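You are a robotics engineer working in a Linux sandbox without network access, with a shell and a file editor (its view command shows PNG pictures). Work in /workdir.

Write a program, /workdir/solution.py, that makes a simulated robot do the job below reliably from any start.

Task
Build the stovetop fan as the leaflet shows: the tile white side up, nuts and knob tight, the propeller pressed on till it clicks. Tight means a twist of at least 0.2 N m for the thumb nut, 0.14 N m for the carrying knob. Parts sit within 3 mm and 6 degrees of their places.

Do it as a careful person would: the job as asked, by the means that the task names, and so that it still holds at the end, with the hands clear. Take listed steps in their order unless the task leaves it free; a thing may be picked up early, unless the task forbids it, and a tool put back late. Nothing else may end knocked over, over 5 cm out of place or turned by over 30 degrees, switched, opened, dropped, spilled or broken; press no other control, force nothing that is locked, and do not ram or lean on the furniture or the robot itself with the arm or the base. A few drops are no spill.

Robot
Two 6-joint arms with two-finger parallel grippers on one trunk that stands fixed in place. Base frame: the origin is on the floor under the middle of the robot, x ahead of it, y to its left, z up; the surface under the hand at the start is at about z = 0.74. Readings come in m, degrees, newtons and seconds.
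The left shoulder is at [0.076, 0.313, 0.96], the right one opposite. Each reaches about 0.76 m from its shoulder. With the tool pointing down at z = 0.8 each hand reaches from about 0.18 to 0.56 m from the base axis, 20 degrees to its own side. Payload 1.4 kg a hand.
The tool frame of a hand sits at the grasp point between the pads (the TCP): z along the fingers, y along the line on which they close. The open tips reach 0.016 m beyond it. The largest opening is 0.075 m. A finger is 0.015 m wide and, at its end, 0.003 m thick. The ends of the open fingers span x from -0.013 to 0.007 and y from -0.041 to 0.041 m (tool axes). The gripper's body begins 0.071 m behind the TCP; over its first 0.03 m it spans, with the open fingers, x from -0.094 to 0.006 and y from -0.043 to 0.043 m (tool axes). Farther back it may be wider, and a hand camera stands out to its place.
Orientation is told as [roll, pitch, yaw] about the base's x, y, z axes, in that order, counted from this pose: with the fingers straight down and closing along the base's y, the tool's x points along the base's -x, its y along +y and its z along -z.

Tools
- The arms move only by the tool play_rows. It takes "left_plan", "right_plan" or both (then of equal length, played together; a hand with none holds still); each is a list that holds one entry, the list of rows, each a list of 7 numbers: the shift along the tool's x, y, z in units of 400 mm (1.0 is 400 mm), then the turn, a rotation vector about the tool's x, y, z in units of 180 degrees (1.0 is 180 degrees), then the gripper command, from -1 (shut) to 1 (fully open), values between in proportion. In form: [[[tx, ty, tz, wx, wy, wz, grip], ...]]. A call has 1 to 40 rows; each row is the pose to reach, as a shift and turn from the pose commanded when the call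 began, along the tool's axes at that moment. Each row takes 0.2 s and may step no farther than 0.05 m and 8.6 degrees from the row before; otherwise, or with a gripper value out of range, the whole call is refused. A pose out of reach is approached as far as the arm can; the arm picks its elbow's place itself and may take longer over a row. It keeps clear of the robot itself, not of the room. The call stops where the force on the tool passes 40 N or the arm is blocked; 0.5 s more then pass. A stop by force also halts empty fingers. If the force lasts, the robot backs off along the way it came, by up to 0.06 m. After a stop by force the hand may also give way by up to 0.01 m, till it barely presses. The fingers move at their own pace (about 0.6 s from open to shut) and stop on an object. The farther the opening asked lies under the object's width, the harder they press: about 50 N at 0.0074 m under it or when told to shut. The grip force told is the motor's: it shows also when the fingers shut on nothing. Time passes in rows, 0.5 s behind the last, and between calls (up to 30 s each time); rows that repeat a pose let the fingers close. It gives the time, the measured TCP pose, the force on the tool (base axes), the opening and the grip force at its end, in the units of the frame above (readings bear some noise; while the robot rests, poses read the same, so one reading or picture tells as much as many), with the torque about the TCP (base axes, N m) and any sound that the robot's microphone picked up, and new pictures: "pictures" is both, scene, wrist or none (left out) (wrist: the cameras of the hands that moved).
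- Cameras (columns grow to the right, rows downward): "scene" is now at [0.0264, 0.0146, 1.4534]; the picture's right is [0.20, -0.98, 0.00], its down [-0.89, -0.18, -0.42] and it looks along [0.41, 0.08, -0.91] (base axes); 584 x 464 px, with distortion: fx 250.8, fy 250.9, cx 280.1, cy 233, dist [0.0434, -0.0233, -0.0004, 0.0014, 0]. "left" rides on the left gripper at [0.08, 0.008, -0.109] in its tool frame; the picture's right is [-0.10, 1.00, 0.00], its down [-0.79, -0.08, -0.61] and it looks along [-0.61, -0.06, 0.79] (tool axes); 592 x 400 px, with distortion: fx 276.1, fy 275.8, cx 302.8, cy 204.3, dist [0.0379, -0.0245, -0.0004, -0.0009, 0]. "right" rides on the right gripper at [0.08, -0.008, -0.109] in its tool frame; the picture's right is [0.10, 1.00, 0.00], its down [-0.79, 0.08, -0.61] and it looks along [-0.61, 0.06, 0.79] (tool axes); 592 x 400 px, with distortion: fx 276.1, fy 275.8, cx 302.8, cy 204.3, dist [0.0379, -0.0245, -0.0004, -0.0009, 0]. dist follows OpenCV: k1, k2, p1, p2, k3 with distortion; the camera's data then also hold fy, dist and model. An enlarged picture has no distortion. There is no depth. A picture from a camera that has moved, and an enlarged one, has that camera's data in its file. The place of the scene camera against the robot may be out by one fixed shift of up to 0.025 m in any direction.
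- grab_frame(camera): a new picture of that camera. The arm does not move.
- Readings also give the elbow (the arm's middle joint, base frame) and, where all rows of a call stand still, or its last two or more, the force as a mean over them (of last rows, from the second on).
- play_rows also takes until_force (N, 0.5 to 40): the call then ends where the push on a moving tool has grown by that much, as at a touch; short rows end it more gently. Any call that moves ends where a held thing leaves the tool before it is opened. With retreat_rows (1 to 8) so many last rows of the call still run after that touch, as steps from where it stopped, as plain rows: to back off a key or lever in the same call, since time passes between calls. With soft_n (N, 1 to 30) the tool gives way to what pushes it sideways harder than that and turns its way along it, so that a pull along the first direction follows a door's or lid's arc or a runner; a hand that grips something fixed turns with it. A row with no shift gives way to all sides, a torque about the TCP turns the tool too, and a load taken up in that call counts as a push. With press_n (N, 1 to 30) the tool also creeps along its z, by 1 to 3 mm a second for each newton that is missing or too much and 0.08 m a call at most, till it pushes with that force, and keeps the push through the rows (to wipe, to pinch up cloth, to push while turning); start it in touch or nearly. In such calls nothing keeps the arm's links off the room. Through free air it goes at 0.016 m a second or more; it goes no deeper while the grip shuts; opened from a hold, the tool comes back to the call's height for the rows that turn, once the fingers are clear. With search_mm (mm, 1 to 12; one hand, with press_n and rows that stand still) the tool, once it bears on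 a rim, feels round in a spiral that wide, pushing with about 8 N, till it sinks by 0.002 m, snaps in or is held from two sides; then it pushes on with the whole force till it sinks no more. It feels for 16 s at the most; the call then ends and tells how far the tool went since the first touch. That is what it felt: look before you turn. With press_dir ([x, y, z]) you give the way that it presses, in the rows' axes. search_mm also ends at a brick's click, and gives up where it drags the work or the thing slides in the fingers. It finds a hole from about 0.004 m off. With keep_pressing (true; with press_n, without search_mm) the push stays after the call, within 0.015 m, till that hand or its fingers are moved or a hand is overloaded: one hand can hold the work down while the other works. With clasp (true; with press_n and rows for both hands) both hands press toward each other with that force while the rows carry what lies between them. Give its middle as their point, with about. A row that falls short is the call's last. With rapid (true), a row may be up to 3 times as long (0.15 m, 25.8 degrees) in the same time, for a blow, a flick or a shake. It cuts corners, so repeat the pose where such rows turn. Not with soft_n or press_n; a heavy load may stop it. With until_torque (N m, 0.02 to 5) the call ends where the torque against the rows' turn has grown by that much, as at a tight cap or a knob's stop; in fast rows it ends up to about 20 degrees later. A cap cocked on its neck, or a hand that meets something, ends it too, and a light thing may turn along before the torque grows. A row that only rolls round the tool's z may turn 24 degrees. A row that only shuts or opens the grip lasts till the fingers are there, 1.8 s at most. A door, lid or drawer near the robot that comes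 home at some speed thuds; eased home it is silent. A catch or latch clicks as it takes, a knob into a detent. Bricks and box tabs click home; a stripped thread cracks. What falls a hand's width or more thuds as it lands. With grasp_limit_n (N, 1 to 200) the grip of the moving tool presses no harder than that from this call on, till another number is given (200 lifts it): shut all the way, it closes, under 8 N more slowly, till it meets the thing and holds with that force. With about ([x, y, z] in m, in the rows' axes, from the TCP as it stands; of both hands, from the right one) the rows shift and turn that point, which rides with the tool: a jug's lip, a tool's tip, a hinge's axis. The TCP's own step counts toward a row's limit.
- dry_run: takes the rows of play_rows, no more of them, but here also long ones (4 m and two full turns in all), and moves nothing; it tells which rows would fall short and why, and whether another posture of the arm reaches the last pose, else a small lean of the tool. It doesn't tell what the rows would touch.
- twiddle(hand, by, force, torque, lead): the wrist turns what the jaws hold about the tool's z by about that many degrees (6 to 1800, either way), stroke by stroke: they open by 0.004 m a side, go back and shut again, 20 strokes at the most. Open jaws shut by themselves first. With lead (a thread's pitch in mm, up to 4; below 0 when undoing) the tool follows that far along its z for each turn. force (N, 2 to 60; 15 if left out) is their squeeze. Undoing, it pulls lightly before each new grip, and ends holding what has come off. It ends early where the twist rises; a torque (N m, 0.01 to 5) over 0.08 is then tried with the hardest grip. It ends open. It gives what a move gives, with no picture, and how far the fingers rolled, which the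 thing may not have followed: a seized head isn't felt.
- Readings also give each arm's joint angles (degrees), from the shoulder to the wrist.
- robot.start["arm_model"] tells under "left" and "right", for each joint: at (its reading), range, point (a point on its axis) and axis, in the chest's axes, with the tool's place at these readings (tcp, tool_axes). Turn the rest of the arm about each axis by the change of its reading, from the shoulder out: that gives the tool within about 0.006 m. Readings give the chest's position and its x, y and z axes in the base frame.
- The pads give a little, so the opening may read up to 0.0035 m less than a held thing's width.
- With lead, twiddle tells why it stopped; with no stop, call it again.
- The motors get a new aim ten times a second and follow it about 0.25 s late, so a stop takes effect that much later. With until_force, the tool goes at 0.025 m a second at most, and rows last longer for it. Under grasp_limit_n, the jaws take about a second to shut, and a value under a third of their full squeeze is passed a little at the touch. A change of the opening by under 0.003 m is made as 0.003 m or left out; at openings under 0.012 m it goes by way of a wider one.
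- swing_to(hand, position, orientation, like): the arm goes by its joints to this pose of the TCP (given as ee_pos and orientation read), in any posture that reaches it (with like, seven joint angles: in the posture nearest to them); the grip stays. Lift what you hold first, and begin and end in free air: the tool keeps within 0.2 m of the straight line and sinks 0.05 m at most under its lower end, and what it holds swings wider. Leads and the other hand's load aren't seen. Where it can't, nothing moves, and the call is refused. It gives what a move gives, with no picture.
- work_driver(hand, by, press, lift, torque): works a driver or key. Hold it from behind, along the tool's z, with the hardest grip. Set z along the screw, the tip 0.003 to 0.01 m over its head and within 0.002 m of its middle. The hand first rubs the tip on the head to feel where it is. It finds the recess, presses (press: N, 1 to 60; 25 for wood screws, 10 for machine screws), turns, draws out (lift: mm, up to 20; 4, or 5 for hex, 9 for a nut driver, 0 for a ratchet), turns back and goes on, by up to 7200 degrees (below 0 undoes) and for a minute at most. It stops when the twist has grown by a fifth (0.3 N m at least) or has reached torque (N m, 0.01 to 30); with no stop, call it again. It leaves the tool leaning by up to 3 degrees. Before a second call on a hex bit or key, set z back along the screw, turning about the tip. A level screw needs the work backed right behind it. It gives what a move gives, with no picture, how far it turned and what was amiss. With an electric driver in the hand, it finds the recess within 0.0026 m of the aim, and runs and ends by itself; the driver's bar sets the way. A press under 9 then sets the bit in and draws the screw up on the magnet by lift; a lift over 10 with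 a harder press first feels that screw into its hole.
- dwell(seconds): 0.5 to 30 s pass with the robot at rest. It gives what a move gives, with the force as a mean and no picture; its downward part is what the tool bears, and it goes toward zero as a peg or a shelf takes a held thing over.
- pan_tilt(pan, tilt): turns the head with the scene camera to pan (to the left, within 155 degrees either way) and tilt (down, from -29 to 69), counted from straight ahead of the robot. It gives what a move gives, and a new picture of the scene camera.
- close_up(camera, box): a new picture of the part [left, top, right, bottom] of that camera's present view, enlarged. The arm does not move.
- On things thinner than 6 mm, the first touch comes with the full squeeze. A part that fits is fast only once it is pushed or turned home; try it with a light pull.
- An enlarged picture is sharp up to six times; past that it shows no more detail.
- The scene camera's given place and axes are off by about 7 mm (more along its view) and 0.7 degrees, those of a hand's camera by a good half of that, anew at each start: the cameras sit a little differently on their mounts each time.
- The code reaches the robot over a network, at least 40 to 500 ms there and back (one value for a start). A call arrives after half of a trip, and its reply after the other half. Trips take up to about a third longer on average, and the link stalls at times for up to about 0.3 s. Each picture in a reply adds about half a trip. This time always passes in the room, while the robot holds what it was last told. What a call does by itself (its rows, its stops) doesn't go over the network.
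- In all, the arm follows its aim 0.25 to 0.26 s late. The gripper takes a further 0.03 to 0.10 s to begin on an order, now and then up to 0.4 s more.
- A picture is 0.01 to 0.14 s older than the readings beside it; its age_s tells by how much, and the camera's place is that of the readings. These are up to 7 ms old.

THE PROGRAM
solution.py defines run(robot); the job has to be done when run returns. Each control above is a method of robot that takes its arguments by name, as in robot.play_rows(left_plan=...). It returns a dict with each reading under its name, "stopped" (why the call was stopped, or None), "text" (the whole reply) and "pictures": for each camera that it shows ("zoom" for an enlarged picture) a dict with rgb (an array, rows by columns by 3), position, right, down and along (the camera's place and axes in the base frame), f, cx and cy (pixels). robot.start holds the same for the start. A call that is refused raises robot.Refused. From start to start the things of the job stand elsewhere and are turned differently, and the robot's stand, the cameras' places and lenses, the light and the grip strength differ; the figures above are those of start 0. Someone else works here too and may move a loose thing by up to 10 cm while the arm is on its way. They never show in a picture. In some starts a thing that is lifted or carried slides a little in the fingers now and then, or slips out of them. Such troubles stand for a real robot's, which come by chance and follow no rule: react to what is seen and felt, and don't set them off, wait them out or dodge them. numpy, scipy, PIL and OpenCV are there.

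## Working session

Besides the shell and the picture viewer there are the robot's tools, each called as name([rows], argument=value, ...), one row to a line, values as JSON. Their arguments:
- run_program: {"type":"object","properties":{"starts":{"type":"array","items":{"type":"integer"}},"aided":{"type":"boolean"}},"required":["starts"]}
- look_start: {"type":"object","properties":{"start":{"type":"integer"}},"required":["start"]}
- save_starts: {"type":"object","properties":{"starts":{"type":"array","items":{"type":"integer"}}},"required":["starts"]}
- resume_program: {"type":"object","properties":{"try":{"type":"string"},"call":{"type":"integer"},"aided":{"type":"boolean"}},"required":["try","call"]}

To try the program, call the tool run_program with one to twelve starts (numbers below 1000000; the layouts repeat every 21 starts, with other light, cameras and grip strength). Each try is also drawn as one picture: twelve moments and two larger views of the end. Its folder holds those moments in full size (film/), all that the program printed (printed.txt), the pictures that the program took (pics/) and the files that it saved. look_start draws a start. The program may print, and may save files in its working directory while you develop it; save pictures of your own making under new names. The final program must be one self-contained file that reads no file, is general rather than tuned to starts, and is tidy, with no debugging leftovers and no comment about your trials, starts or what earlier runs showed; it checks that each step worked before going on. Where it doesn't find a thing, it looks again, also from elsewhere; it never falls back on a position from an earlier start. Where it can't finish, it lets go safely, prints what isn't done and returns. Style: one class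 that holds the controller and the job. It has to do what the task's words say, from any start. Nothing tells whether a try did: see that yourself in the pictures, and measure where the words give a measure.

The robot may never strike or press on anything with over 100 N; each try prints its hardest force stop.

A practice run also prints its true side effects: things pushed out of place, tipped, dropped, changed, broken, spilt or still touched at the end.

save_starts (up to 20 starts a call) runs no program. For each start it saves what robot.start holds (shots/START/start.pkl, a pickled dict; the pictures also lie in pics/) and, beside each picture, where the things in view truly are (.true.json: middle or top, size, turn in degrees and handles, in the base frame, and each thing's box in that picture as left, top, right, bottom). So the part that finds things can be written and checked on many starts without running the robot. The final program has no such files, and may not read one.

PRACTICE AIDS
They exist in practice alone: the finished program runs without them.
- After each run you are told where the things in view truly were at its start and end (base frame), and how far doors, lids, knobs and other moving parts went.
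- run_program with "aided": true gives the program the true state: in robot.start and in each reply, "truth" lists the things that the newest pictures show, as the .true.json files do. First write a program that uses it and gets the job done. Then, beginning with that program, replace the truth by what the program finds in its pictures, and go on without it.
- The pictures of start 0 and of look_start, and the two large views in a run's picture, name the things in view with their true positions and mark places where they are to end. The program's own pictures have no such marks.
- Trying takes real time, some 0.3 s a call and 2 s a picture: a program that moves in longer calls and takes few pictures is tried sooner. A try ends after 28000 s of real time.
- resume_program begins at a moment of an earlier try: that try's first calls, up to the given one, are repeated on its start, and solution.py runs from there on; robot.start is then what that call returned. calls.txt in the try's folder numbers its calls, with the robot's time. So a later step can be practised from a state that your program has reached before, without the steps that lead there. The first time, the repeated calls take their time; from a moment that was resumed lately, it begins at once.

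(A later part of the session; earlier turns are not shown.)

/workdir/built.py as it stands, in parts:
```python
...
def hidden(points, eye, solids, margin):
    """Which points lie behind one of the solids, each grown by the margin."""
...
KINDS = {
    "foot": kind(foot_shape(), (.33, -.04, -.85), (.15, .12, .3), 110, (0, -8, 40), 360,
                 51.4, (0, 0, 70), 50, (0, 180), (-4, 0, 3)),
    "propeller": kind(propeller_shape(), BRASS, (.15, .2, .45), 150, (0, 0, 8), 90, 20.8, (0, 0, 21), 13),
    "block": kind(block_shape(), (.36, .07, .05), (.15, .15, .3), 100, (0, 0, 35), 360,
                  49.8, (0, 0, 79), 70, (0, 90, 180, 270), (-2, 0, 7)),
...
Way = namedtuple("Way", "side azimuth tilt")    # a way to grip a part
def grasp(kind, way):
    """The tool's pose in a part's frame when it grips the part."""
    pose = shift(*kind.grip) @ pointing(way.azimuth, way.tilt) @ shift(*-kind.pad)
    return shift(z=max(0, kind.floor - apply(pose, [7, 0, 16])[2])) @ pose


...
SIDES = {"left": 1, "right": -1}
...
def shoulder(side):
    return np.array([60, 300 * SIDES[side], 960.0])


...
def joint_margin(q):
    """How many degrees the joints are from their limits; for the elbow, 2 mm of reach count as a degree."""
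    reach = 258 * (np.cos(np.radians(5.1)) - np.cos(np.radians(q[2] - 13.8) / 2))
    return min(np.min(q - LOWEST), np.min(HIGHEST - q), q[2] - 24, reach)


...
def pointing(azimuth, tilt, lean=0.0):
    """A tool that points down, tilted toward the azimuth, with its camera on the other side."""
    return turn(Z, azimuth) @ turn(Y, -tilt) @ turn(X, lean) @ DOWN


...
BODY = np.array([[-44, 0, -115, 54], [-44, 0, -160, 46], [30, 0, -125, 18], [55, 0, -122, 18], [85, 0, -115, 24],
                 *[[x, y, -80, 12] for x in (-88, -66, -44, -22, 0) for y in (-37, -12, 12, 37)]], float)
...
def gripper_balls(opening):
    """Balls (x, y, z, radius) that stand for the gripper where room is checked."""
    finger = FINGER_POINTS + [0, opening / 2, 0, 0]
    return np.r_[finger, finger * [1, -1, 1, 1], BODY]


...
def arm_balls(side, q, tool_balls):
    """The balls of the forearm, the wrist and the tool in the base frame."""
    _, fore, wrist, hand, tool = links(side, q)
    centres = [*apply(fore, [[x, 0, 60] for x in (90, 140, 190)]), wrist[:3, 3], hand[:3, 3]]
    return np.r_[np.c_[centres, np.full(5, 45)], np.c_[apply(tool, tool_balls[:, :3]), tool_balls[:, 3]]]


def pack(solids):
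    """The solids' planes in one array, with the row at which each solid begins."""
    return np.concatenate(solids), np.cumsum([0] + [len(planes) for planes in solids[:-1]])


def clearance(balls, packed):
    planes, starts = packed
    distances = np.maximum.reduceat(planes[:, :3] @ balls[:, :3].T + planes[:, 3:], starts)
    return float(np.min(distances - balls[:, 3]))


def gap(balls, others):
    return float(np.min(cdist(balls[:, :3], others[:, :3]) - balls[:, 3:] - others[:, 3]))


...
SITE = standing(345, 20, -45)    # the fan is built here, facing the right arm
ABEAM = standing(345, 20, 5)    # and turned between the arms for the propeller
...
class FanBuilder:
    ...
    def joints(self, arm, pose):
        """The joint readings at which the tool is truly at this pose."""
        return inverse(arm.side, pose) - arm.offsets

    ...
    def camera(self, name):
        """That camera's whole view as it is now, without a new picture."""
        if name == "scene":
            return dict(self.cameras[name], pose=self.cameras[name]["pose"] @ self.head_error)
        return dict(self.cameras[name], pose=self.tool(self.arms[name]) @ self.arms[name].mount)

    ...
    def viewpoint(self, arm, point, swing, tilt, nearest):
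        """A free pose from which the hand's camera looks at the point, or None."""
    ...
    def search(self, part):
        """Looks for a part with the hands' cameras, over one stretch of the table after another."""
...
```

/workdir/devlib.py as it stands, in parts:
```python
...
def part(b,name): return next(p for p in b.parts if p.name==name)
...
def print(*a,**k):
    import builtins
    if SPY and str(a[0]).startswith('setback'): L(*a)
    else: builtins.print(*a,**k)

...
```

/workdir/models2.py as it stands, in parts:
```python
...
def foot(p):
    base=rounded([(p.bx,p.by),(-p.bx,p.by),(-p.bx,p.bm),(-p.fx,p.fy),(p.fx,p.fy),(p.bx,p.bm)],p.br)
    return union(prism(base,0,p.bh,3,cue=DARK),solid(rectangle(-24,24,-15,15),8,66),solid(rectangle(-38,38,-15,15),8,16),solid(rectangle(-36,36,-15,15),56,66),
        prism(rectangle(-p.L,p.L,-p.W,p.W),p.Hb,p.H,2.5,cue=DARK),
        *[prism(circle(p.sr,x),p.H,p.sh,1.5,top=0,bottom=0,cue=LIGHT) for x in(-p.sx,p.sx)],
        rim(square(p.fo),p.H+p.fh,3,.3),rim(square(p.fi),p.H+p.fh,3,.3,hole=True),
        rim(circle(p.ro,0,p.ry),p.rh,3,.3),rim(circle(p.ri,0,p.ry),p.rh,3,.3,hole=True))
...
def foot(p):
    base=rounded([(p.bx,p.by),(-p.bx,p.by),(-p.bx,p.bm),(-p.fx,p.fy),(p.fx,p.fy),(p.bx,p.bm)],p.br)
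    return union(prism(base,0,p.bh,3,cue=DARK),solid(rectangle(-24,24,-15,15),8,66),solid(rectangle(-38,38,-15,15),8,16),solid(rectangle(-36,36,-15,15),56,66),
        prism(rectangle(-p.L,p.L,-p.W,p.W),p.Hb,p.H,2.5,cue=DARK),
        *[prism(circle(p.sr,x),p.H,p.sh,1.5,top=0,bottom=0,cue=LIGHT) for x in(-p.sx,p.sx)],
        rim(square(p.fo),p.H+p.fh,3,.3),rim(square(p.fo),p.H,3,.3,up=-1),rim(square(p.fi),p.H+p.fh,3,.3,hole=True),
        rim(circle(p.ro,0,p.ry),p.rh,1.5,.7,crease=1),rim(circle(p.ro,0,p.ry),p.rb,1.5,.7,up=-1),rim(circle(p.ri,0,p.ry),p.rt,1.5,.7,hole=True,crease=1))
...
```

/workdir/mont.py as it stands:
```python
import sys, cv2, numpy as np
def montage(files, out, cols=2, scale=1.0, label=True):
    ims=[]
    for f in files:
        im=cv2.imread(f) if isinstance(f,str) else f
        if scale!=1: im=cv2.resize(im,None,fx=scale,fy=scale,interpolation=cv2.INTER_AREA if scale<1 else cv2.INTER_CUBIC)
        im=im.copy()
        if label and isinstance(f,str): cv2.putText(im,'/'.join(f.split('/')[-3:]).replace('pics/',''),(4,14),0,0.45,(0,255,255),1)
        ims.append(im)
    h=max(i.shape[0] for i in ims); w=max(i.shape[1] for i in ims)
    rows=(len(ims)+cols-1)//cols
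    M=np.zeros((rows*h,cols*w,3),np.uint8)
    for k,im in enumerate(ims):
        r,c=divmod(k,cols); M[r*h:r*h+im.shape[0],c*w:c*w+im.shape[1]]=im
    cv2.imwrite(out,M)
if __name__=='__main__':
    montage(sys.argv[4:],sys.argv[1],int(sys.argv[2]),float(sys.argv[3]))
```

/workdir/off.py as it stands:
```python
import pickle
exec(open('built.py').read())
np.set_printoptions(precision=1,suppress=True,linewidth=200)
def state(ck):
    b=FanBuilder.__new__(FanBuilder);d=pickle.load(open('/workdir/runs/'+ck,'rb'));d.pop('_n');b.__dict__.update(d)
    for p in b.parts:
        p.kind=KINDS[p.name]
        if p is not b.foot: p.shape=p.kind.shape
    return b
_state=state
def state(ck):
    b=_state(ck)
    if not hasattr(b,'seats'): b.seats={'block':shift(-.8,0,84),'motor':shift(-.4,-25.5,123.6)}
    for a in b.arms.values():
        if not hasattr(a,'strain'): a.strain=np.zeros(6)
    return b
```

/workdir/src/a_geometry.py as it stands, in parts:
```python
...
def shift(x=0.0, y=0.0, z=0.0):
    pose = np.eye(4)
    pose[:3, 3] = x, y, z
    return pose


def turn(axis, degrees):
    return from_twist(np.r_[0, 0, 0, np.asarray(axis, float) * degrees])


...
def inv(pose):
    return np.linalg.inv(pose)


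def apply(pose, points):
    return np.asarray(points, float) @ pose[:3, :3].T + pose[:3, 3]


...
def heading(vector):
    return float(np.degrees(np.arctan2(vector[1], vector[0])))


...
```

```bash
cd /workdir && sed -n '/STEP 11/,$p' runs/069_start1/log.txt | cut -c1-150 | head -36 | grep -v "  mv"; sed -n '/STEP 11/,$p' runs/068_start3/log.txt | cut -c1-150 | head -20 | grep -v "  mv"
```

```text
[1192 2296s] STEP 11 the propeller cpu 193
[1192 2296s] setback: no hand can move the fan
[1204 2309s]   fit fan q=0.66 at [345.08  21.56 740.44] yaw -46.5 tilt 0.1 d [-0.94 -2.83 -1.45 -0.33 -0.59 -0.01]
[1205 2309s]   fit propeller q=0.85 at [ 517.78 -458.52  750.  ] yaw 46.2 tilt 0.4 d [-3.63 -3.84 10.    0.04  0.36 -1.79]
[1209 2324s]   fit fan q=0.62 at [348.39  22.26 740.44] yaw -46.8 tilt 0.3 d [ 1.77  2.88  0.01  0.25  0.27 -0.25]
[1209 2324s]   fit fan q=0.63 at [348.34  22.19 740.44] yaw -46.8 tilt 0.3 d [ 1.78  2.79  0.01  0.17  0.19 -0.24]
[1212 2330s]   fit fan q=0.63 at [347.51  22.85 740.49] yaw -46.7 tilt 0.7 d [-1.05 -0.15  0.05  0.21  0.35  0.06]
[1215 2332s]   fit fan q=0.63 at [347.24  23.08 740.56] yaw -46.7 tilt 0.7 d [-0.35 -0.04  0.07  0.09 -0.05 -0.04]
[1218 2335s]   fit fan q=0.63 at [347.38  23.4  741.16] yaw -46.7 tilt 0.8 d [-0.14  0.32  0.59  0.13  0.04  0.02]
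[1221 2338s]   fit fan q=0.63 at [347.85  22.67 740.76] yaw -46.7 tilt 0.7 d [ 0.86 -0.16 -0.39 -0.09 -0.   -0.02]
[1228 2354s]   fit fan q=0.62 at [345.26  19.16 740.26] yaw 3.2 tilt 0.3 d [-0.72  0.65 -0.51  0.3   0.05  0.5 ]
[1228 2354s]   fit fan q=0.62 at [345.25  19.15 740.26] yaw 3.2 tilt 0.3 d [-0.72  0.64 -0.5   0.3   0.05  0.51]
[1228 2354s] PICK propeller ('right', 30, -10) [ 517.78 -458.52]
[1231 2364s]   fit propeller q=0.78 at [ 521.92 -466.01  739.72] yaw 46.6 tilt 1.2 d [ -2.48  -8.18 -10.29  -0.2    0.82   0.36]
[1233 2367s]   fit propeller q=0.77 at [ 522.08 -468.4   739.78] yaw 46.3 tilt 1.2 d [-1.63 -1.75  0.02 -0.05  0.01 -0.27]
[1235 2370s]   fit propeller q=0.79 at [ 521.75 -467.25  739.47] yaw 46.3 tilt 1.1 d [ 0.61  1.03 -0.3   0.12 -0.04  0.01]
[1237 2372s]   fit propeller q=0.78 at [ 521.58 -467.9   739.56] yaw 46.2 tilt 1.1 d [-0.59 -0.33  0.08 -0.01 -0.06 -0.09]
[1239 2374s]   fit propeller q=0.81 at [ 522.66 -468.02  739.73] yaw 46.2 tilt 1.3 d [-0.16  0.35  0.46  0.24  1.32  0.28]
[1241 2377s]   fit propeller q=0.81 at [ 523.73 -466.21  784.36] yaw 46.1 tilt 1.5 d [ 0.03 -0.04 -0.02  0.02  0.17 -0.  ]
[1246 2397s]   fit fan q=0.70 at [346.62  14.87 742.39] yaw 3.1 tilt 0.7 d [ 1.12 -4.34  2.15 -1.   -0.23 -0.12]
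[1246 2397s]   fit fan q=0.70 at [346.62  14.86 742.38] yaw 3.1 tilt 0.7 d [ 1.12 -4.35  2.12 -0.7  -0.18 -0.12]
[1318 2498s] STEP 11 the propeller cpu 196
[1324 2521s]   fit fan q=0.71 at [342.14  19.46 740.98] yaw -46.9 tilt 0.8 d [ 0.16 -3.42  0.99 -0.86 -0.57 -0.4 ]
[1324 2521s]   fit fan q=0.71 at [342.15  19.46 740.98] yaw -46.9 tilt 0.8 d [ 0.17 -3.42  0.99 -0.76 -0.19 -0.39]
[1327 2527s]   fit fan q=0.75 at [342.7   19.35 740.88] yaw -46.9 tilt 0.7 d [ 0.46  0.33 -0.1   0.06 -0.01  0.04]
[1330 2530s]   fit fan q=0.74 at [342.08  19.48 740.56] yaw -46.9 tilt 0.7 d [-0.52 -0.36 -0.31 -0.03  0.06 -0.03]
[1337 2546s]   fit fan q=0.71 at [338.64  21.79 740.58] yaw 2.8 tilt 0.6 d [-0.27 -0.6   0.02 -0.37  0.48 -0.12]
[1337 2546s]   fit fan q=0.72 at [338.64  21.79 740.59] yaw 2.8 tilt 0.6 d [-0.27 -0.6   0.02 -0.38  0.48 -0.12]
[1337 2546s] PICK propeller ('right', 270, -10) [ 571.49 -269.52]
[1341 2564s]   fit propeller q=0.74 at [ 576.32 -271.07  742.2 ] yaw -7.4 tilt 0.5 d [ 4.99 -0.92 -6.96  0.46  0.35 -0.26]
[1343 2567s]   fit propeller q=0.75 at [ 576.6  -270.11  741.91] yaw -7.2 tilt 0.5 d [ 0.16  0.98 -0.3   0.11 -0.05  0.18]
```

```bash
cd /workdir && sed -n '/STEP 11/,$p' runs/069_start1/log.txt | grep -B6 -m1 "does not show" | cut -c1-130; ls runs/069_start1/fits | grep -A7 1246_fan1 | tr '\n' ' '
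```

```text
[1243 2388s]     mv r propeller d [  17.9  -40.    93.4 -105.7  -89.1   19.4] err [-0.16 -0.6  -0.69  2.72  0.75 -1.34] mm [ 3.2 -
[1244 2397s]     mv l  d [134.5  32.3 -30.2   1.7  29.   77. ] err [ 0.13  1.09 -0.67  0.57 -0.96 -0.42] mm [-3.4 -1.2 -4.9] F [ 0
[1246 2397s]   fit fan q=0.70 at [346.62  14.87 742.39] yaw 3.1 tilt 0.7 d [ 1.12 -4.34  2.15 -1.   -0.23 -0.12]
[1246 2397s]   fit fan q=0.70 at [346.62  14.86 742.38] yaw 3.1 tilt 0.7 d [ 1.12 -4.35  2.12 -0.7  -0.18 -0.12]
[1248 2397s]   fit fan q=0.33 at [345.38  17.04 738.35] yaw 3.3 tilt 0.3 d [ 0.01 -2.12 -1.91 -0.57 -0.23  0.07]
[1248 2397s]   fit fan q=0.33 at [345.39  17.02 738.33] yaw 3.3 tilt 0.3 d [ 0.01 -2.13 -1.93 -0.27 -0.18  0.06]
[1248 2397s] setback: the fan does not show
1246_fan1.jpg 1248_fan0.jpg 1248_fan1.jpg 1255_propeller0.jpg 1261_propeller0.jpg 1271_fan0.jpg 1272_propeller0.jpg 1275_propeller0.jpg 
```

```bash
cd /workdir && F=runs/069_start1/fits; python3 mont.py tmp/m.png 2 .9 $F/1246_fan0.jpg $F/1246_fan1.jpg $F/1248_fan0.jpg $F/1248_fan1.jpg
```

```text
(no output)
```

View /workdir/tmp/m.png

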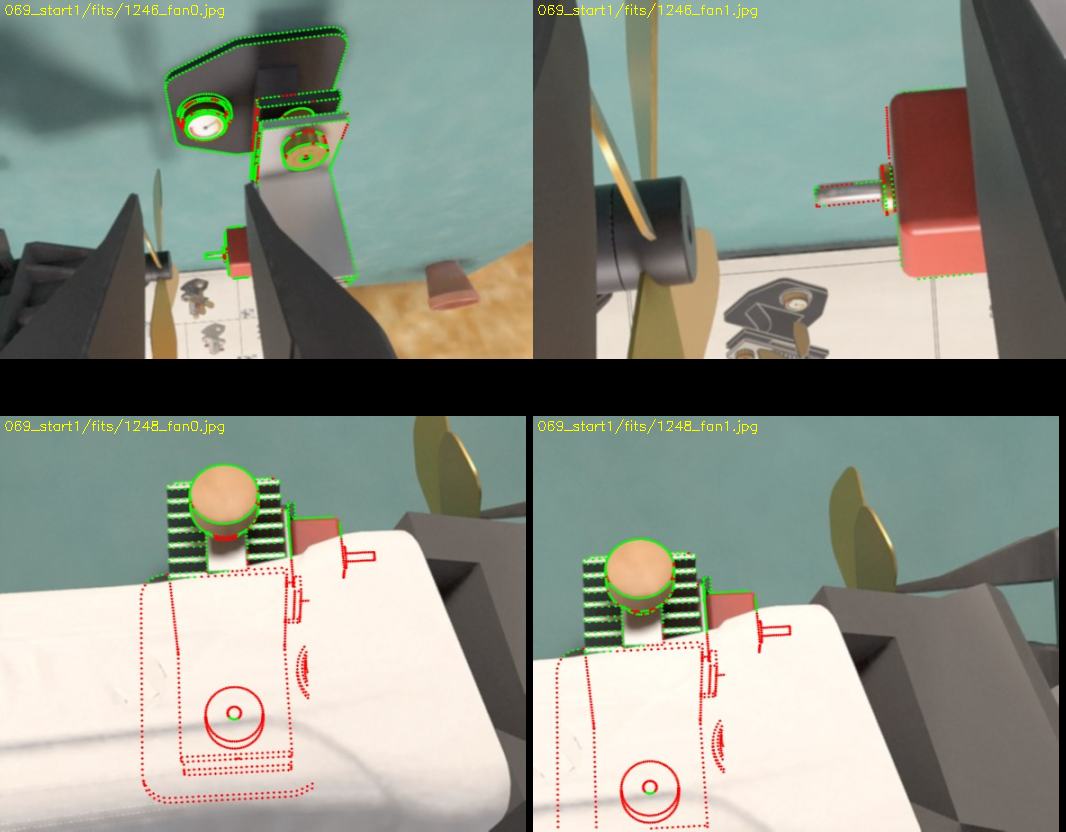

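```bash
cd /workdir && cat > t.py <<'E'
from off import *
for ck in ('069_start1/s10.pkl','068_start3/s10.pkl'):
    b=state(ck);b.foot.pose=ABEAM;arm=b.rear;b.parts=b.parts[:1]
    seat=b.seats["motor"] @ shift(0, -31.5, 15) @ turn(X, 90);pt=apply(ABEAM@seat,[0,0,16]);eye=b.camera('scene')['pose'][:3,3]
    print(ck,arm.offsets,pt,eye)
    for swing in (65,55,45,35,25,15):
      o=[]
      for tilt in (40,30,20,10):
        t=b.viewpoint(arm,pt,swing,tilt,230)
        if t is None: o.append(None);continue
        q=b.joints(arm,t);B=arm_balls('left',q+arm.offsets,BODY)
        g=[gap(B,np.c_[np.linspace(eye,p,60),np.zeros(60)]) for p in (pt,apply(ABEAM,[0,0,130]))]
        c=apply(inv(ABEAM)@t,arm.mount[:3,3])
        o.append(f'{g[0]:4.0f}{g[1]:4.0f} c{c[0]:.0f},{c[1]:.0f},{c[2]:.0f}')
      print(swing,o)
E
python3 t.py; grep -B2 -m1 "WATCH prop" runs/068_start3/log.txt | cut -c1-100;  sed -n '/STEP 11/,$p' runs/068_start3/log.txt | grep -A22 "mv r prop" | grep "fit fan" | head -6 | cut -c1-100
```

```text
069_start1/s10.pkl [-0.1  0.   0.6  1.8 -1.5  2.3] [351.7 -53.  878.6] [  25.     3.5 1473.9]
65 [None, None, None, None]
55 [None, None, None, None]
45 [None, None, None, None]
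35 [None, None, None, None]
25 [None, None, None, None]
15 [None, None, None, None]
068_start3/s10.pkl [-0.4 -0.  -0.2 -1.3 -0.5  0.1] [351.4 -52.9 878.6] [  54.1  -10.2 1472.7]
65 [None, None, None, None]
55 [None, None, None, None]
45 [None, None, None, None]
35 [None, None, None, None]
25 [None, None, None, None]
15 [None, None, None, None]
[1373 2611s]   fit propeller q=0.59 at [348.47 -73.46 883.91] yaw -177.4 tilt 88.4 d [-0.46 -5.22  0
[1373 2611s]   fit propeller q=0.59 at [348.49 -73.47 883.83] yaw -177.4 tilt 88.4 d [-0.48 -5.14  0
[1373 2611s] WATCH propeller [ 3.91  4.06 39.35] tilt [-0.3  1.2] yaw 179.9 q 0.70 fan [339.8  21.9 
[1366 2611s]   fit fan q=0.69 at [338.37  20.5  739.62] yaw 3.1 tilt 1.1 d [-0.33 -1.27 -0.98 -0.26 
[1366 2611s]   fit fan q=0.69 at [338.37  20.5  739.62] yaw 3.1 tilt 1.1 d [-0.34 -1.27 -0.96 -0.63 
[1368 2611s]   fit fan q=0.57 at [336.75  22.38 744.41] yaw 3.4 tilt 0.2 d [-1.89  0.66  3.81  0.22 
[1368 2611s]   fit fan q=0.57 at [336.75  22.38 744.41] yaw 3.4 tilt 0.2 d [-1.86  0.68  3.82 -0.16 
[1371 2611s]   fit fan q=0.68 at [338.32  20.56 739.47] yaw 3.0 tilt 1.2 d [-0.04  0.06 -0.15  0.01 
[1373 2611s]   fit fan q=0.54 at [336.41  22.32 744.86] yaw 3.4 tilt 0.2 d [-0.35 -0.05  0.45 -0.01 
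```

```bash
cd /workdir && sed -i "s/b.parts=b.parts\[:1\]/b.parts=b.parts[:1];b.front.q=b.joints(b.front,shift(170,-490,950)@pointing(-60,10))/; s/for ck in .*/for ck in ('069_start1\/s10.pkl',):/" t.py && python3 t.py
```

```text
069_start1/s10.pkl [-0.1  0.   0.6  1.8 -1.5  2.3] [351.7 -53.  878.6] [  25.     3.5 1473.9]
65 [' -14 -19 c-223,-98,188', ' -36 -41 c-211,-96,226', ' -19 -11 c-193,-93,262', '  -3  18 c-169,-89,294']
55 ['  -6 -13 c-224,-59,188', ' -24 -29 c-212,-59,226', ' -32  -4 c-193,-59,262', '  -7  20 c-169,-59,294']
45 ['  -4  -8 c-218,-20,188', ' -33 -29 c-206,-22,226', ' -40  -4 c-188,-25,262', ' -40  -4 c-188,-25,262']
35 ['  -6 -10 c-205,17,188', '  -6 -10 c-205,17,188', '  -6 -10 c-205,17,188', '  -6 -10 c-205,17,188']
25 ['  17  -4 c-211,68,195', '  -2 -34 c-199,61,238', ' -20 -30 c-181,50,278', '  -7  -7 c-157,36,314']
15 ['  21  -4 c-183,102,195', '  -4 -36 c-173,93,238', '  -2 -30 c-157,80,278', '  -2 -30 c-157,80,278']
```

```bash
cd /workdir && cat > t.py <<'E'
from off import *
b=state('069_start1/s10.pkl');b.foot.pose=ABEAM;arm=b.rear;b.parts=b.parts[:1]
seat=b.seats["motor"] @ shift(0, -31.5, 15) @ turn(X, 90);pt=apply(ABEAM@seat,[0,0,16]);eye=b.camera('scene')['pose'][:3,3]
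k=KINDS['propeller'];b.front.q=b.joints(b.front,ABEAM@seat@shift(z=37)@grasp(k,Way('right',90,-10)));print(b.front.q)
if joint_margin(b.front.q)<0 or abs(b.front.q[5])>60:
  for az in range(0,360,15):
    q=b.joints(b.front,ABEAM@seat@shift(z=37)@grasp(k,Way('right',az,-10)))
    if joint_margin(q)>5 and abs(q[5])<20: b.front.q=q;print(az,q)
room=b.room(arm)
for dist in (230,290):
  for swing in (45,35,25,15,5):
      o=[]
      for tilt in (60,50,40,30):
        t=shift(*pt)@pointing(heading(pt-shoulder('left'))+swing,tilt)@shift(*-apply(arm.mount,[0,0,dist]))
        q=b.joints(arm,t);B=arm_balls('left',q+arm.offsets,BODY)
        g=[gap(B,np.c_[np.linspace(eye,p,60),np.zeros(60)]) for p in (pt,apply(ABEAM,[0,0,130]),apply(ABEAM,[-60,0,80]))]
        c=apply(inv(ABEAM)@t,arm.mount[:3,3])
        o.append(f'm{joint_margin(q):3.0f} r{room(q):3.0f} g{g[0]:4.0f}{g[1]:4.0f}{g[2]:4.0f} c{c[0]:.0f},{c[1]:.0f},{c[2]:.0f}')
      print(dist,swing,' | '.join(o))
E
python3 t.py
```

```text
[  7.8  22.5 125.2  18.8  10.6 -72.8]
230 45 m 27 r-41 g  45  36   1 c-221,-19,109 | m 37 r  0 g  20  16 -15 c-223,-19,149 | m 47 r 20 g  -4  -8 -23 c-218,-20,188 | m 40 r 15 g -33 -29  -0 c-206,-22,226
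230 35 m 34 r-41 g  44  24 -11 c-208,18,109 | m 43 r  0 g  18  -1 -29 c-210,19,149 | m 52 r 31 g  -6 -10 -29 c-205,17,188 | m 47 r 24 g -30 -33  -0 c-194,13,226
230 25 m 25 r-41 g  47  18 -21 c-189,53,109 | m 35 r  0 g  22  -0 -46 c-191,54,149 | m 46 r 26 g   2 -19 -32 c-186,52,188 | m 52 r 22 g -18 -38  -1 c-176,45,226
230 15 m 18 r-39 g  50  13 -14 c-164,84,109 | m 29 r  0 g  25  -6 -25 c-166,85,149 | m 42 r 16 g  -3 -29 -17 c-162,82,188 | m 56 r 13 g  -6 -47   6 c-153,74,226
230 5 m 15 r-12 g  56  13  -3 c-135,111,109 | m 26 r  0 g  32  -6  -2 c-136,112,149 | m 39 r  4 g   8 -23   0 c-132,108,188 | m 54 r  3 g   4 -33   3 c-125,99,226
290 45 m 24 r-49 g 100  82  32 c-279,-5,101 | m 34 r  3 g  70  59   5 c-281,-5,151 | m 42 r 28 g  33  25  -8 c-275,-6,201 | m 32 r 54 g -15 -12 -20 c-260,-9,249
290 35 m 29 r-49 g 100  79  26 c-263,42,101 | m 38 r  3 g  69  50  -0 c-265,43,151 | m 48 r 29 g  36  17 -20 c-259,41,201 | m 40 r 54 g   3 -19 -40 c-245,36,249
290 25 m 16 r-49 g 103  74  24 c-239,86,101 | m 27 r  3 g  72  44  -3 c-241,87,151 | m 39 r 33 g  39  12 -21 c-235,84,201 | m 46 r 54 g   5 -17 -35 c-222,76,249
290 15 m  7 r-49 g 107  71  25 c-207,125,101 | m 19 r  3 g  77  43  -1 c-209,127,151 | m 33 r 38 g  45  11  -8 c-204,123,201 | m 49 r 50 g  13 -14  -7 c-193,113,249
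290 5 m  2 r-49 g 114  70  34 c-170,158,101 | m 15 r  3 g  86  43  17 c-171,160,151 | m 30 r 36 g  56  14  15 c-167,155,201 | m 46 r 35 g  28   0  18 c-157,143,249
```

```bash
cd /workdir && for s in 7 12 1 5 0; do echo "== $s"; grep -B5 -m2 "does not show between" runs/069_start$s/log.txt | grep -v "fit fan\|mv" | cut -c1-125; done; grep TRUE runs/069_start7/log.txt | tail -1 | cut -c1-60
```

```text
== 7
[607 781s]   fit nut q=0.00 at [306.82  62.03 839.75] yaw 75.7 tilt 1.5 d [ 0.  0.  0.  0. -0.  0.]
[607 781s]   fit nut q=0.00 at [306.82  62.03 839.75] yaw 75.7 tilt 1.5 d [ 0.  0.  0.  0. -0.  0.]
[607 781s]   fit nut q=0.00 at [306.02  64.94 840.46] yaw 74.0 tilt 19.0 d [  2.6    1.5    0.77   9.99 -17.32  -0.03]
[607 781s] setback: the nut does not show between the fingers
--
[700 882s]   fit nut q=0.00 at [307.53  61.34 839.48] yaw 72.0 tilt 1.4 d [-0.  0.  0. -0. -0. -0.]
[700 882s]   fit nut q=0.00 at [307.53  61.34 839.48] yaw 72.0 tilt 1.4 d [-0.  0.  0. -0. -0. -0.]
[700 882s]   fit nut q=0.00 at [307.07  63.66 840.64] yaw 70.2 tilt 19.6 d [  2.04   1.18   1.19  10.   -17.32   0.  ]
[700 882s] setback: the nut does not show between the fingers
== 12
[856 1337s]   fit nut q=0.51 at [387.37 -21.36 847.69] yaw -1.2 tilt 1.8 d [-0.08  0.01  0.06 -0.19 -0.54  0.  ]
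[856 1337s] WATCH nut [0.43 1.18 4.94] tilt [-1.7 -1. ] yaw 45.8 q 0.51 fan [345.   22.3 740. ] [-0.2 -0. ]
[859 1339s]   fit nut q=0.43 at [386.34 -20.45 847.68] yaw -1.5 tilt 1.1 d [-0.09 -0.02 -0.08  0.22  0.63  0.02]
[859 1339s] setback: the nut does not show between the fingers
--
[905 1394s]   fit nut q=0.35 at [386.87 -20.33 847.86] yaw -11.9 tilt 2.9 d [-0.88  0.7   1.09 -0.56 -2.22 -0.07]
[905 1394s]   fit nut q=0.45 at [389.33 -20.89 841.56] yaw -12.0 tilt 1.7 d [ 1.57  0.65 -5.25  0.1   2.37 -0.24]
[905 1394s]   fit nut q=0.39 at [394.45 -24.58 849.96] yaw -11.1 tilt 18.7 d [  7.44  -1.89   3.1   -3.15 -17.77   0.22]
[905 1394s] setback: the nut does not show between the fingers
== 1
[622 1132s]   fit nut q=0.00 at [390.11 -23.23 836.62] yaw -30.3 tilt 2.6 d [ 0.  0.  0. -0.  0. -0.]
[622 1132s]   fit nut q=0.00 at [390.11 -23.23 836.62] yaw -30.3 tilt 2.6 d [ 0.  0.  0. -0.  0. -0.]
[622 1132s]   fit nut q=0.00 at [391.43 -24.63 836.43] yaw -30.3 tilt 17.8 d [  1.85  -0.54  -0.14   3.48 -19.69   0.08]
[622 1132s] setback: the nut does not show between the fingers
--
[690 1219s]   fit nut q=0.00 at [392.44 -24.19 841.35] yaw -24.9 tilt 1.4 d [ 0.  0.  0.  0.  0. -0.]
[690 1219s]   fit nut q=0.00 at [392.44 -24.19 841.35] yaw -24.9 tilt 1.4 d [ 0.  0.  0.  0.  0. -0.]
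[690 1219s]   fit nut q=0.00 at [394.76 -25.26 840.9 ] yaw -25.3 tilt 19.1 d [  2.56   0.    -0.41   0.   -20.     0.02]
[690 1219s] setback: the nut does not show between the fingers
== 5
[896 1280s]   fit nut q=0.00 at [389.2  -23.49 838.68] yaw -133.2 tilt 1.4 d [ 0.  0.  0. -0. -0.  0.]
[896 1280s]   fit nut q=0.00 at [389.2  -23.49 838.68] yaw -133.2 tilt 1.4 d [ 0.  0.  0. -0. -0.  0.]
[896 1280s]   fit nut q=0.00 at [391.59 -25.04 839.29] yaw -132.6 tilt 20.0 d [-0.5   2.81  0.61 19.7   3.47  0.06]
[896 1280s] setback: the nut does not show between the fingers
== 0
[413 655s]   fit spacer q=0.50 at [306.5   73.85 856.15] yaw -44.2 tilt 0.9 d [-1.45  0.27  3.35 -0.1  -1.13 -0.11]
[413 655s] WATCH spacer [-4.76 -0.07 12.67] tilt [-0.5  0.5] yaw 2.0 q 0.50 fan [349.9  27.6 740.2] [-0.3 -0.4]
[416 658s]   fit spacer q=0.43 at [304.98  75.4  861.72] yaw -44.1 tilt 1.4 d [-2.54 -0.05  5.6  -0.2  -0.64 -0.13]
[416 658s] setback: the spacer does not show between the fingers
[1465 1930s] TRUE end [0.327, 0.015, 0.791] -44.0 therm 1,-5
```

```bash
cd /workdir && grep -B40 -m1 "does not show between" runs/069_start7/log.txt | grep "WATCH\|PICK" | cut -c1-110 | tail -5; grep "PICK nut\|STEP [78]" runs/069_start7/log.txt | tr '\n' ';'; python3 mont.py tmp/m.png 3 .7 runs/069_start7/fits/0601_nut0.jpg runs/069_start7/fits/0607_nut0.jpg runs/069_start5/fits/0896_nut0.jpg runs/069_start12/fits/0856_nut0.jpg runs/069_start12/fits/0905_nut0.jpg runs/069_start0/fits/0416_spacer0.jpg 2>&1 | tail -1; ls runs/069_start7/fits | grep "^060"
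```

```text
[592 769s] WATCH nut [0.36 1.02 7.12] tilt [-0.5  0.6] yaw 117.4 q 0.76 fan [348.1  21.  741.7] [-0.3  0.3]
[595 771s] WATCH nut [-0.28  1.88  6.77] tilt [-0.8  0.5] yaw 119.2 q 0.77 fan [347.2  20.9 741.4] [-0.4 -0.1]
[598 774s] WATCH nut [-0.4   1.06  2.03] tilt [-0.4  0.9] yaw 119.2 q 0.76 fan [346.4  19.7 740.9] [-0.3 -0.4]
[601 776s] WATCH nut [-1.59 -0.05  5.23] tilt [0.5 0.3] yaw 119.0 q 0.77 fan [348.4  20.4 741.8] [-0.3  0.2]
[604 778s] WATCH nut [-0.26  1.59  5.76] tilt [-0.3  0.1] yaw 121.3 q 0.77 fan [346.9  20.1 741.6] [-0.3 -0.2]
[96 141s] PICK nut ('left', 310, 20) [420.39 -47.37];[501 687s] STEP 7 the first thumb nut cpu 100;[501 687s] PICK nut ('right', 30, 0) [ 416.83 -122.14];[634 810s] PICK nut ('right', 30, 0) [ 424.68 -116.79];[727 909s] PICK nut ('right', 30, 0) [ 423.   -120.03];[934 1348s] STEP 8 the second thumb nut cpu 152;[934 1348s] PICK nut ('left', 330, 50) [666.86  -2.95];[960 1396s] PICK nut ('right', 100, 0) [ 459.67 -136.95];[1043 1482s] PICK nut ('right', 30, 0) [ 462.64 -116.61];[1161 1594s] PICK nut ('right', 20, 0) [ 463.52 -117.17];[1233 1671s] PICK nut ('right', 30, 0) [ 464.07 -116.55];[1295 1742s] PICK nut ('right', 30, 0) [ 465.78 -116.11];[1377 1828s] PICK nut ('right', 30, 0) [ 464.62 -115.38];0601_fan0.jpg
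0601_fan1.jpg
0601_nut0.jpg
0604_fan0.jpg
0604_fan1.jpg
0604_nut0.jpg
0607_fan0.jpg
0607_fan1.jpg
0607_nut0.jpg
```

View /workdir/tmp/m.png

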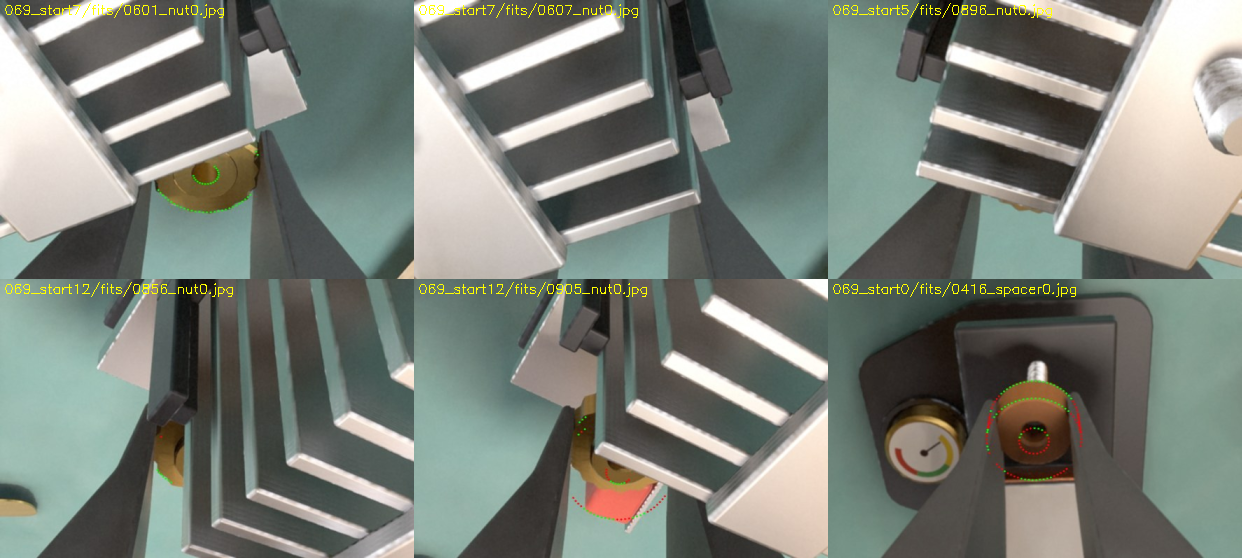

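```bash
cd /workdir && sed -n '/STEP 7/,$p' runs/069_start7/log.txt | grep "WATCH\|mv r nut" | sed -n '3,34p' | sed 's/F \[.*//; s/ q 0.*//' | cut -c1-130
```

```text
[517 715s] WATCH nut [ 0.54 -1.7  29.87] tilt [-0.3  0. ] yaw 110.3
[518 718s]     mv r nut d [-0.1  0.7  2.2 -3.  -0.3 -0.1] err [-0.1   0.08 -0.12  0.09 -0.02 -0.23] mm [ 0.8 -0.3 -0.1] 
[520 718s] WATCH nut [-0.07  0.26  7.86] tilt [-0.2  0.2] yaw 110.4
[521 720s]     mv r nut d [ 0.   0.4  0.   0.  -0.7 -3.6] err [-0.07 -0.12  0.07 -0.07  0.11  0.16] mm [ 0.7 -0.3  0.6] 
[523 720s] WATCH nut [0.39 1.18 5.52] tilt [-0.2  0.8] yaw 113.7
[524 722s]     mv r nut d [ 0.   0.   0.   0.  -0.3 -0.7] err [-0.03 -0.   -0.07  0.07  0.17  0.09] mm [ 0.6 -0.4  0.4] 
[526 722s] WATCH nut [0.48 1.39 5.86] tilt [-0.1  1. ] yaw 114.3
[527 724s]     mv r nut d [ 0.   0.   0.   0.  -0.4 -0.5] err [ 0.06  0.02 -0.16  0.09  0.23 -0.06] mm [0.4 0.2 0.6] 
[529 724s] WATCH nut [0.36 1.69 6.08] tilt [0.  0.9] yaw 114.9
[530 726s]     mv r nut d [ 0.   0.   0.   0.  -0.2  0. ] err [-0.01  0.01 -0.07  0.05  0.11 -0.03] mm [ 0.4 -0.1  0.3] 
[532 726s] WATCH nut [0.01 1.61 6.13] tilt [0.2 0.8] yaw 115.0
[533 729s]     mv r nut d [0.  2.1 0.  0.  0.  0. ] err [ 0.01 -1.3  -0.38  0.25 -0.    0.  ] mm [ 1.5  2.6 11.1] 
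[535 729s] WATCH nut [0.02 0.88 2.44] tilt [-0.8  1.4] yaw 115.1
[536 731s]     mv r nut d [-0.1 -2.5  3.  -2.  -0.4 -0.1] err [ 0.05  0.95 -0.69  0.15 -0.15 -0.  ] mm [-0.2  1.4 -4.2] 
[538 731s] WATCH nut [-2.67  1.03  1.22] tilt [0.5 0.7] yaw 114.9
[539 733s]     mv r nut d [ 0.  -0.3  0.   0.   1.1  2.3] err [-0.06  0.29  0.01  0.04 -0.33 -0.12] mm [-0.7 -0.3 -2.2] 
[541 733s] WATCH nut [-1.21  0.39  1.95] tilt [0.5 0.3] yaw 112.8
[542 735s]     mv r nut d [0.  0.  0.  0.  0.4 0.2] err [-0.05 -0.04  0.02 -0.01 -0.36 -0.05] mm [-0.6  0.3  0.1] 
[544 735s] WATCH nut [-1.36  0.45  2.04] tilt [0.6 0.2] yaw 112.7
[545 737s]     mv r nut d [0.  0.  0.  0.  0.4 0.4] err [ 0.03  0.05 -0.15  0.12 -0.16 -0.02] mm [-0.5  0.5  0.3] 
[547 737s] WATCH nut [-0.43  0.47  2.58] tilt [0.3 0.1] yaw 112.3
[548 740s]     mv r nut d [0.  1.6 0.  0.  0.  0. ] err [ 0.06 -1.27 -0.21  0.08 -0.02  0.03] mm [ 1.   2.7 10.1] 
[550 740s] WATCH nut [-0.92  0.49  0.8 ] tilt [-0.   0.4] yaw 112.2
[551 742s]     mv r nut d [ 0.  -0.8 -0.3  0.7  0.1 -0. ] err [ 0.01  0.74 -1.03  0.51 -0.1   0.04] mm [ 0.4  1.4 -1.2] 
[553 742s] WATCH nut [0.08 0.74 7.  ] tilt [0.1 0.2] yaw 112.2
[554 744s]     mv r nut d [ 0.   0.3  0.   0.  -0.5 -2.2] err [-0.05 -0.29 -0.02 -0.01  0.08  0.07] mm [0.8 0.2 2.2] 
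[556 744s] WATCH nut [0.31 1.54 7.59] tilt [0.1 0.4] yaw 114.4
[557 746s]     mv r nut d [ 0.   0.4  0.   0.  -0.4 -1. ] err [0.03 0.06 0.04 0.02 0.2  0.18] mm [ 0.  -0.5 -0.5] 
[559 746s] WATCH nut [0.55 0.88 4.89] tilt [-0.   0.9] yaw 115.2
[560 748s]     mv r nut d [ 0.   0.   0.   0.  -0.4 -1. ] err [-0.03 -0.05 -0.21 -0.01  0.2  -0.09] mm [1.3 0.5 1.2] 
[562 748s] WATCH nut [-0.05  2.76  5.61] tilt [0.4 0.8] yaw 116.2
[563 750s]     mv r nut d [0.  0.  0.  0.  0.2 2.2] err [ 0.02 -0.09  0.05 -0.06 -0.06  0.07] mm [-0.2  0.3  0.4] 
```

```bash
cd /workdir && cat > st.py <<'E'
"""per step: time, picks, sinks, watches, setbacks"""
import re,sys,glob
for d in sorted(glob.glob(f'runs/{sys.argv[1]}_start*'),key=lambda d:int(d.split('start')[1])):
    L=open(d+'/log.txt').read().split('\n');o=[];cur=None
    for l in L:
        m=re.match(r'\[(\d+) (\d+)s\] STEP (\d+)',l)
        if m: cur=dict(k=int(m[3]),s=0,w=0,b=0,p=0,way='');o.append(cur)
        elif cur:
            if re.search(r'mv . \w+ d \[ ?-?0\.0* +[\d.]+ +-?0\.0* +-?0\.0* +-?0\.0* +-?0\.0* *\]',l) and float(re.findall(r'-?[\d.]+',l.split(' d ')[1])[1])>1: cur['s']+=1
            cur['w']+='WATCH' in l;cur['b']+='setback' in l
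            m=re.search(r"PICK \w+ \('(\w)\w+', (\d+), (-?\d+)",l)
            if m: cur['p']+=1;cur['way']=m[1]+m[3]
    print(d.split('_')[1].ljust(8),' '.join(f"{c['k']}:{c['way']}/{c['s']}/{c['w']}{'!'*c['b']}".ljust(12) for c in o if c['k']>=2))
E
python3 st.py 069
```

```text
start0   2:r40/1/8    3:l0/1/11    4:l0/1/7     5:l0/3/24!   6:l20/1/14   7:r0/1/6     8:r0/1/7     9:l10/1/13   10:r40/1/9   11:/0/0!!!!!!
start1   2:r35/1/10   3:l0/1/11    4:l0/1/10    5:l20/1/10   6:l10/1/8!   7:r0/1/10    8:r0/2/26!!  9:r10/1/5    10:r40/1/15  11:r-10/0/0!!!!!!
start2   2:r35/1/9    3:l0/1/10    4:l0/1/6     5:l10/1/9    6:l20/3/29   7:r0/2/13    8:r0/1/10    9:l10/1/19   10:r40/1/9   11:/0/0!!!!!!
start4   2:r40/1/9    3:l10/1/8    4:l0/1/6!    5:l0/1/6     6:l20/1/14   7:r0/1/6     8:r0/1/6!    9:l10/1/6    10:r40/1/9   11:/0/0!!!!!!
start5   2:r35/1/9    3:l10/1/8    4:l0/1/7     5:l0/1/17    6:l0/2/22!!  7:r0/1/6     8:r0/5/27!   9:l10/1/5    10:r40/1/8   11:/0/0!!!!!!
start7   2:r40/1/8    3:l0/1/10    4:l0/1/7     5:l0/1/7     6:l20/2/18   7:r0/9/57!!  8:r0/9/76!!!!!!
start8   2:r40/1/8    3:l20/1/12!  4:l0/1/8     5:l20/1/10   6:l20/1/17   7:r0/1/7     8:r0/2/15    9:l10/1/5    10:r40/1/8   11:/0/0!!!!!!
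start9   2:r35/1/8    3:l0/1/11    4:l0/1/6     5:l20/1/8    6:l0/0/0!!!!!!
start12  2:r35/1/11   3:l0/2/21!   4:l0/1/7     5:l20/1/6    6:l10/1/9    7:r0/4/20!   8:r0/1/26!!!!!!
start16  2:r40/1/11   3:l10/1/10!  4:l0/1/11    5:l10/1/15   6:l0/4/38    7:r0/1/6     8:r0/1/10    9:l10/1/5    10:r40/1/9   11:/0/0!!!!!!
start17  2:r35/1/10   3:r0/1/11    4:l0/1/7     5:l20/1/16   6:l20/1/28!  7:r0/1/8     8:r0/1/7     9:l0/0/0!!!!!!
start18  2:r40/1/9    3:l0/1/12    4:l0/1/7     5:l0/1/7!    6:l20/1/9    7:r0/1/7     8:r0/6/51    9:l0/1/5     10:r40/2/24! 11:/0/0!!!!!!
```

```bash
cd /workdir && cat > t.py <<'E'
from off import *
b=state('069_start7/s6.pkl');b.foot.pose=SITE;part=next(p for p in b.parts if p.name=='nut');k=part.kind
near=pack([pl@inv(SITE) for pl in b.foot.shape['solids']])
for x in (-60,60):
  seat=shift(x,0,96.6)
  for side in SIDES:
    arm=b.arms[side]
    for tilt in (0,10,20,30,40):
      o=[]
      for az in range(0,360,10):
        hold=SITE@seat@grasp(k,Way(side,az,tilt));q=b.joints(arm,hold)
        if joint_margin(q)<6: continue
        c=clearance(arm_balls(side,q+arm.offsets,gripper_balls(k.width+6)),near)
        if c<0: continue
        eye=(seat@shift(z=6.4)@grasp(k,Way(side,az,tilt))@arm.mount)[:3,3]
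        h=hidden(apply(seat@shift(z=6.4),k.shape['point']),eye,b.foot.shape['solids'],1).mean()
        if h<.6: o.append(f'{az}:{c:.0f}/{h*100:.0f}')
      if o: print(x,side[0],tilt,' '.join(o))
E
python3 t.py; for s in 0 4 7 12 5 18 1; do grep "WATCH nut" runs/069_start$s/log.txt | awk '{print $0}' | grep " 2[0-9]\.\| 3[0-9]\.[0-9]* *\] tilt" | sed 's/.*WATCH nut//; s/tilt \[[^]]*\]//; s/ q .*//' | grep "[23][0-9]\.[0-9]* *\]" | sed 's/.*yaw//' | tr '\n' ' '; grep "PICK nut" runs/069_start$s/log.txt | sed 's/.*nut//; s/\[.*//' | tr '\n' ' '; echo; done
```

```text
-60 l 20 0:1/0 10:1/0 350:0/0
-60 l 30 0:9/0 10:7/0 20:6/0 30:3/0 330:3/0 340:6/0 350:7/0
-60 l 40 0:9/0 10:9/0 20:9/0 30:9/0 40:8/0 50:5/0 60:3/0 70:2/0 80:1/0 280:1/0 290:2/0 300:3/0 310:5/0 320:8/0 330:9/0 340:9/0 350:9/0
-60 r 0 130:1/0 140:4/34 210:9/40
-60 r 20 0:1/0 10:1/0
-60 r 30 10:7/0 20:6/0 30:3/0
-60 r 40 10:9/0 20:9/0 30:9/0 40:8/0 50:5/0 60:3/0 70:2/0 80:1/0
60 l 0 40:4/35 50:1/0 310:1/0 320:4/11
60 r 0 30:9/36 40:4/4 50:1/0
60 r 20 170:1/0 180:1/0
60 r 30 140:1/0 150:3/0 160:7/0 170:7/0 180:9/0
60 r 40 100:1/0 110:2/0 120:4/0 130:6/0 140:9/0 150:9/0 160:9/0 170:9/0
 170.7  -0.3  ('left', 300, 20)   ('left', 310, 20)   ('right', 30, 0)   ('right', 20, 0)  
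 130.1  9.9  ('right', 10, 0)   ('right', 30, 0)   ('right', 20, 0)  
 110.3  110.5  110.4  -70.4  -0.4  9.6  -0.6  -0.5  -0.4  ('left', 310, 20)   ('right', 30, 0)   ('right', 30, 0)   ('right', 30, 0)   ('left', 330, 50)   ('right', 100, 0)   ('right', 30, 0)   ('right', 20, 0)   ('right', 30, 0)   ('right', 30, 0)   ('right', 30, 0)  
 70.4  49.8  40.1  49.8  40.0  40.2  39.9  ('right', 0, 0)   ('right', 0, 45)   ('right', 70, 0)   ('right', 340, 0)   ('right', 350, 0)   ('right', 340, 0)   ('right', 350, 0)   ('right', 350, 0)   ('right', 350, 0)  
 169.4  -79.1  99.6  ('left', 300, 20)   ('right', 30, 0)   ('right', 0, 50)   ('right', 100, 0)   ('right', 280, 0)  
 -129.5  40.0  ('right', 40, 0)   ('right', 60, 30)   ('right', 330, 0)   ('right', 340, 0)  
 120.5  20.1  30.1  30.1  ('right', 20, 0)   ('right', 10, 0)   ('right', 0, 0)   ('right', 0, 0)  
```

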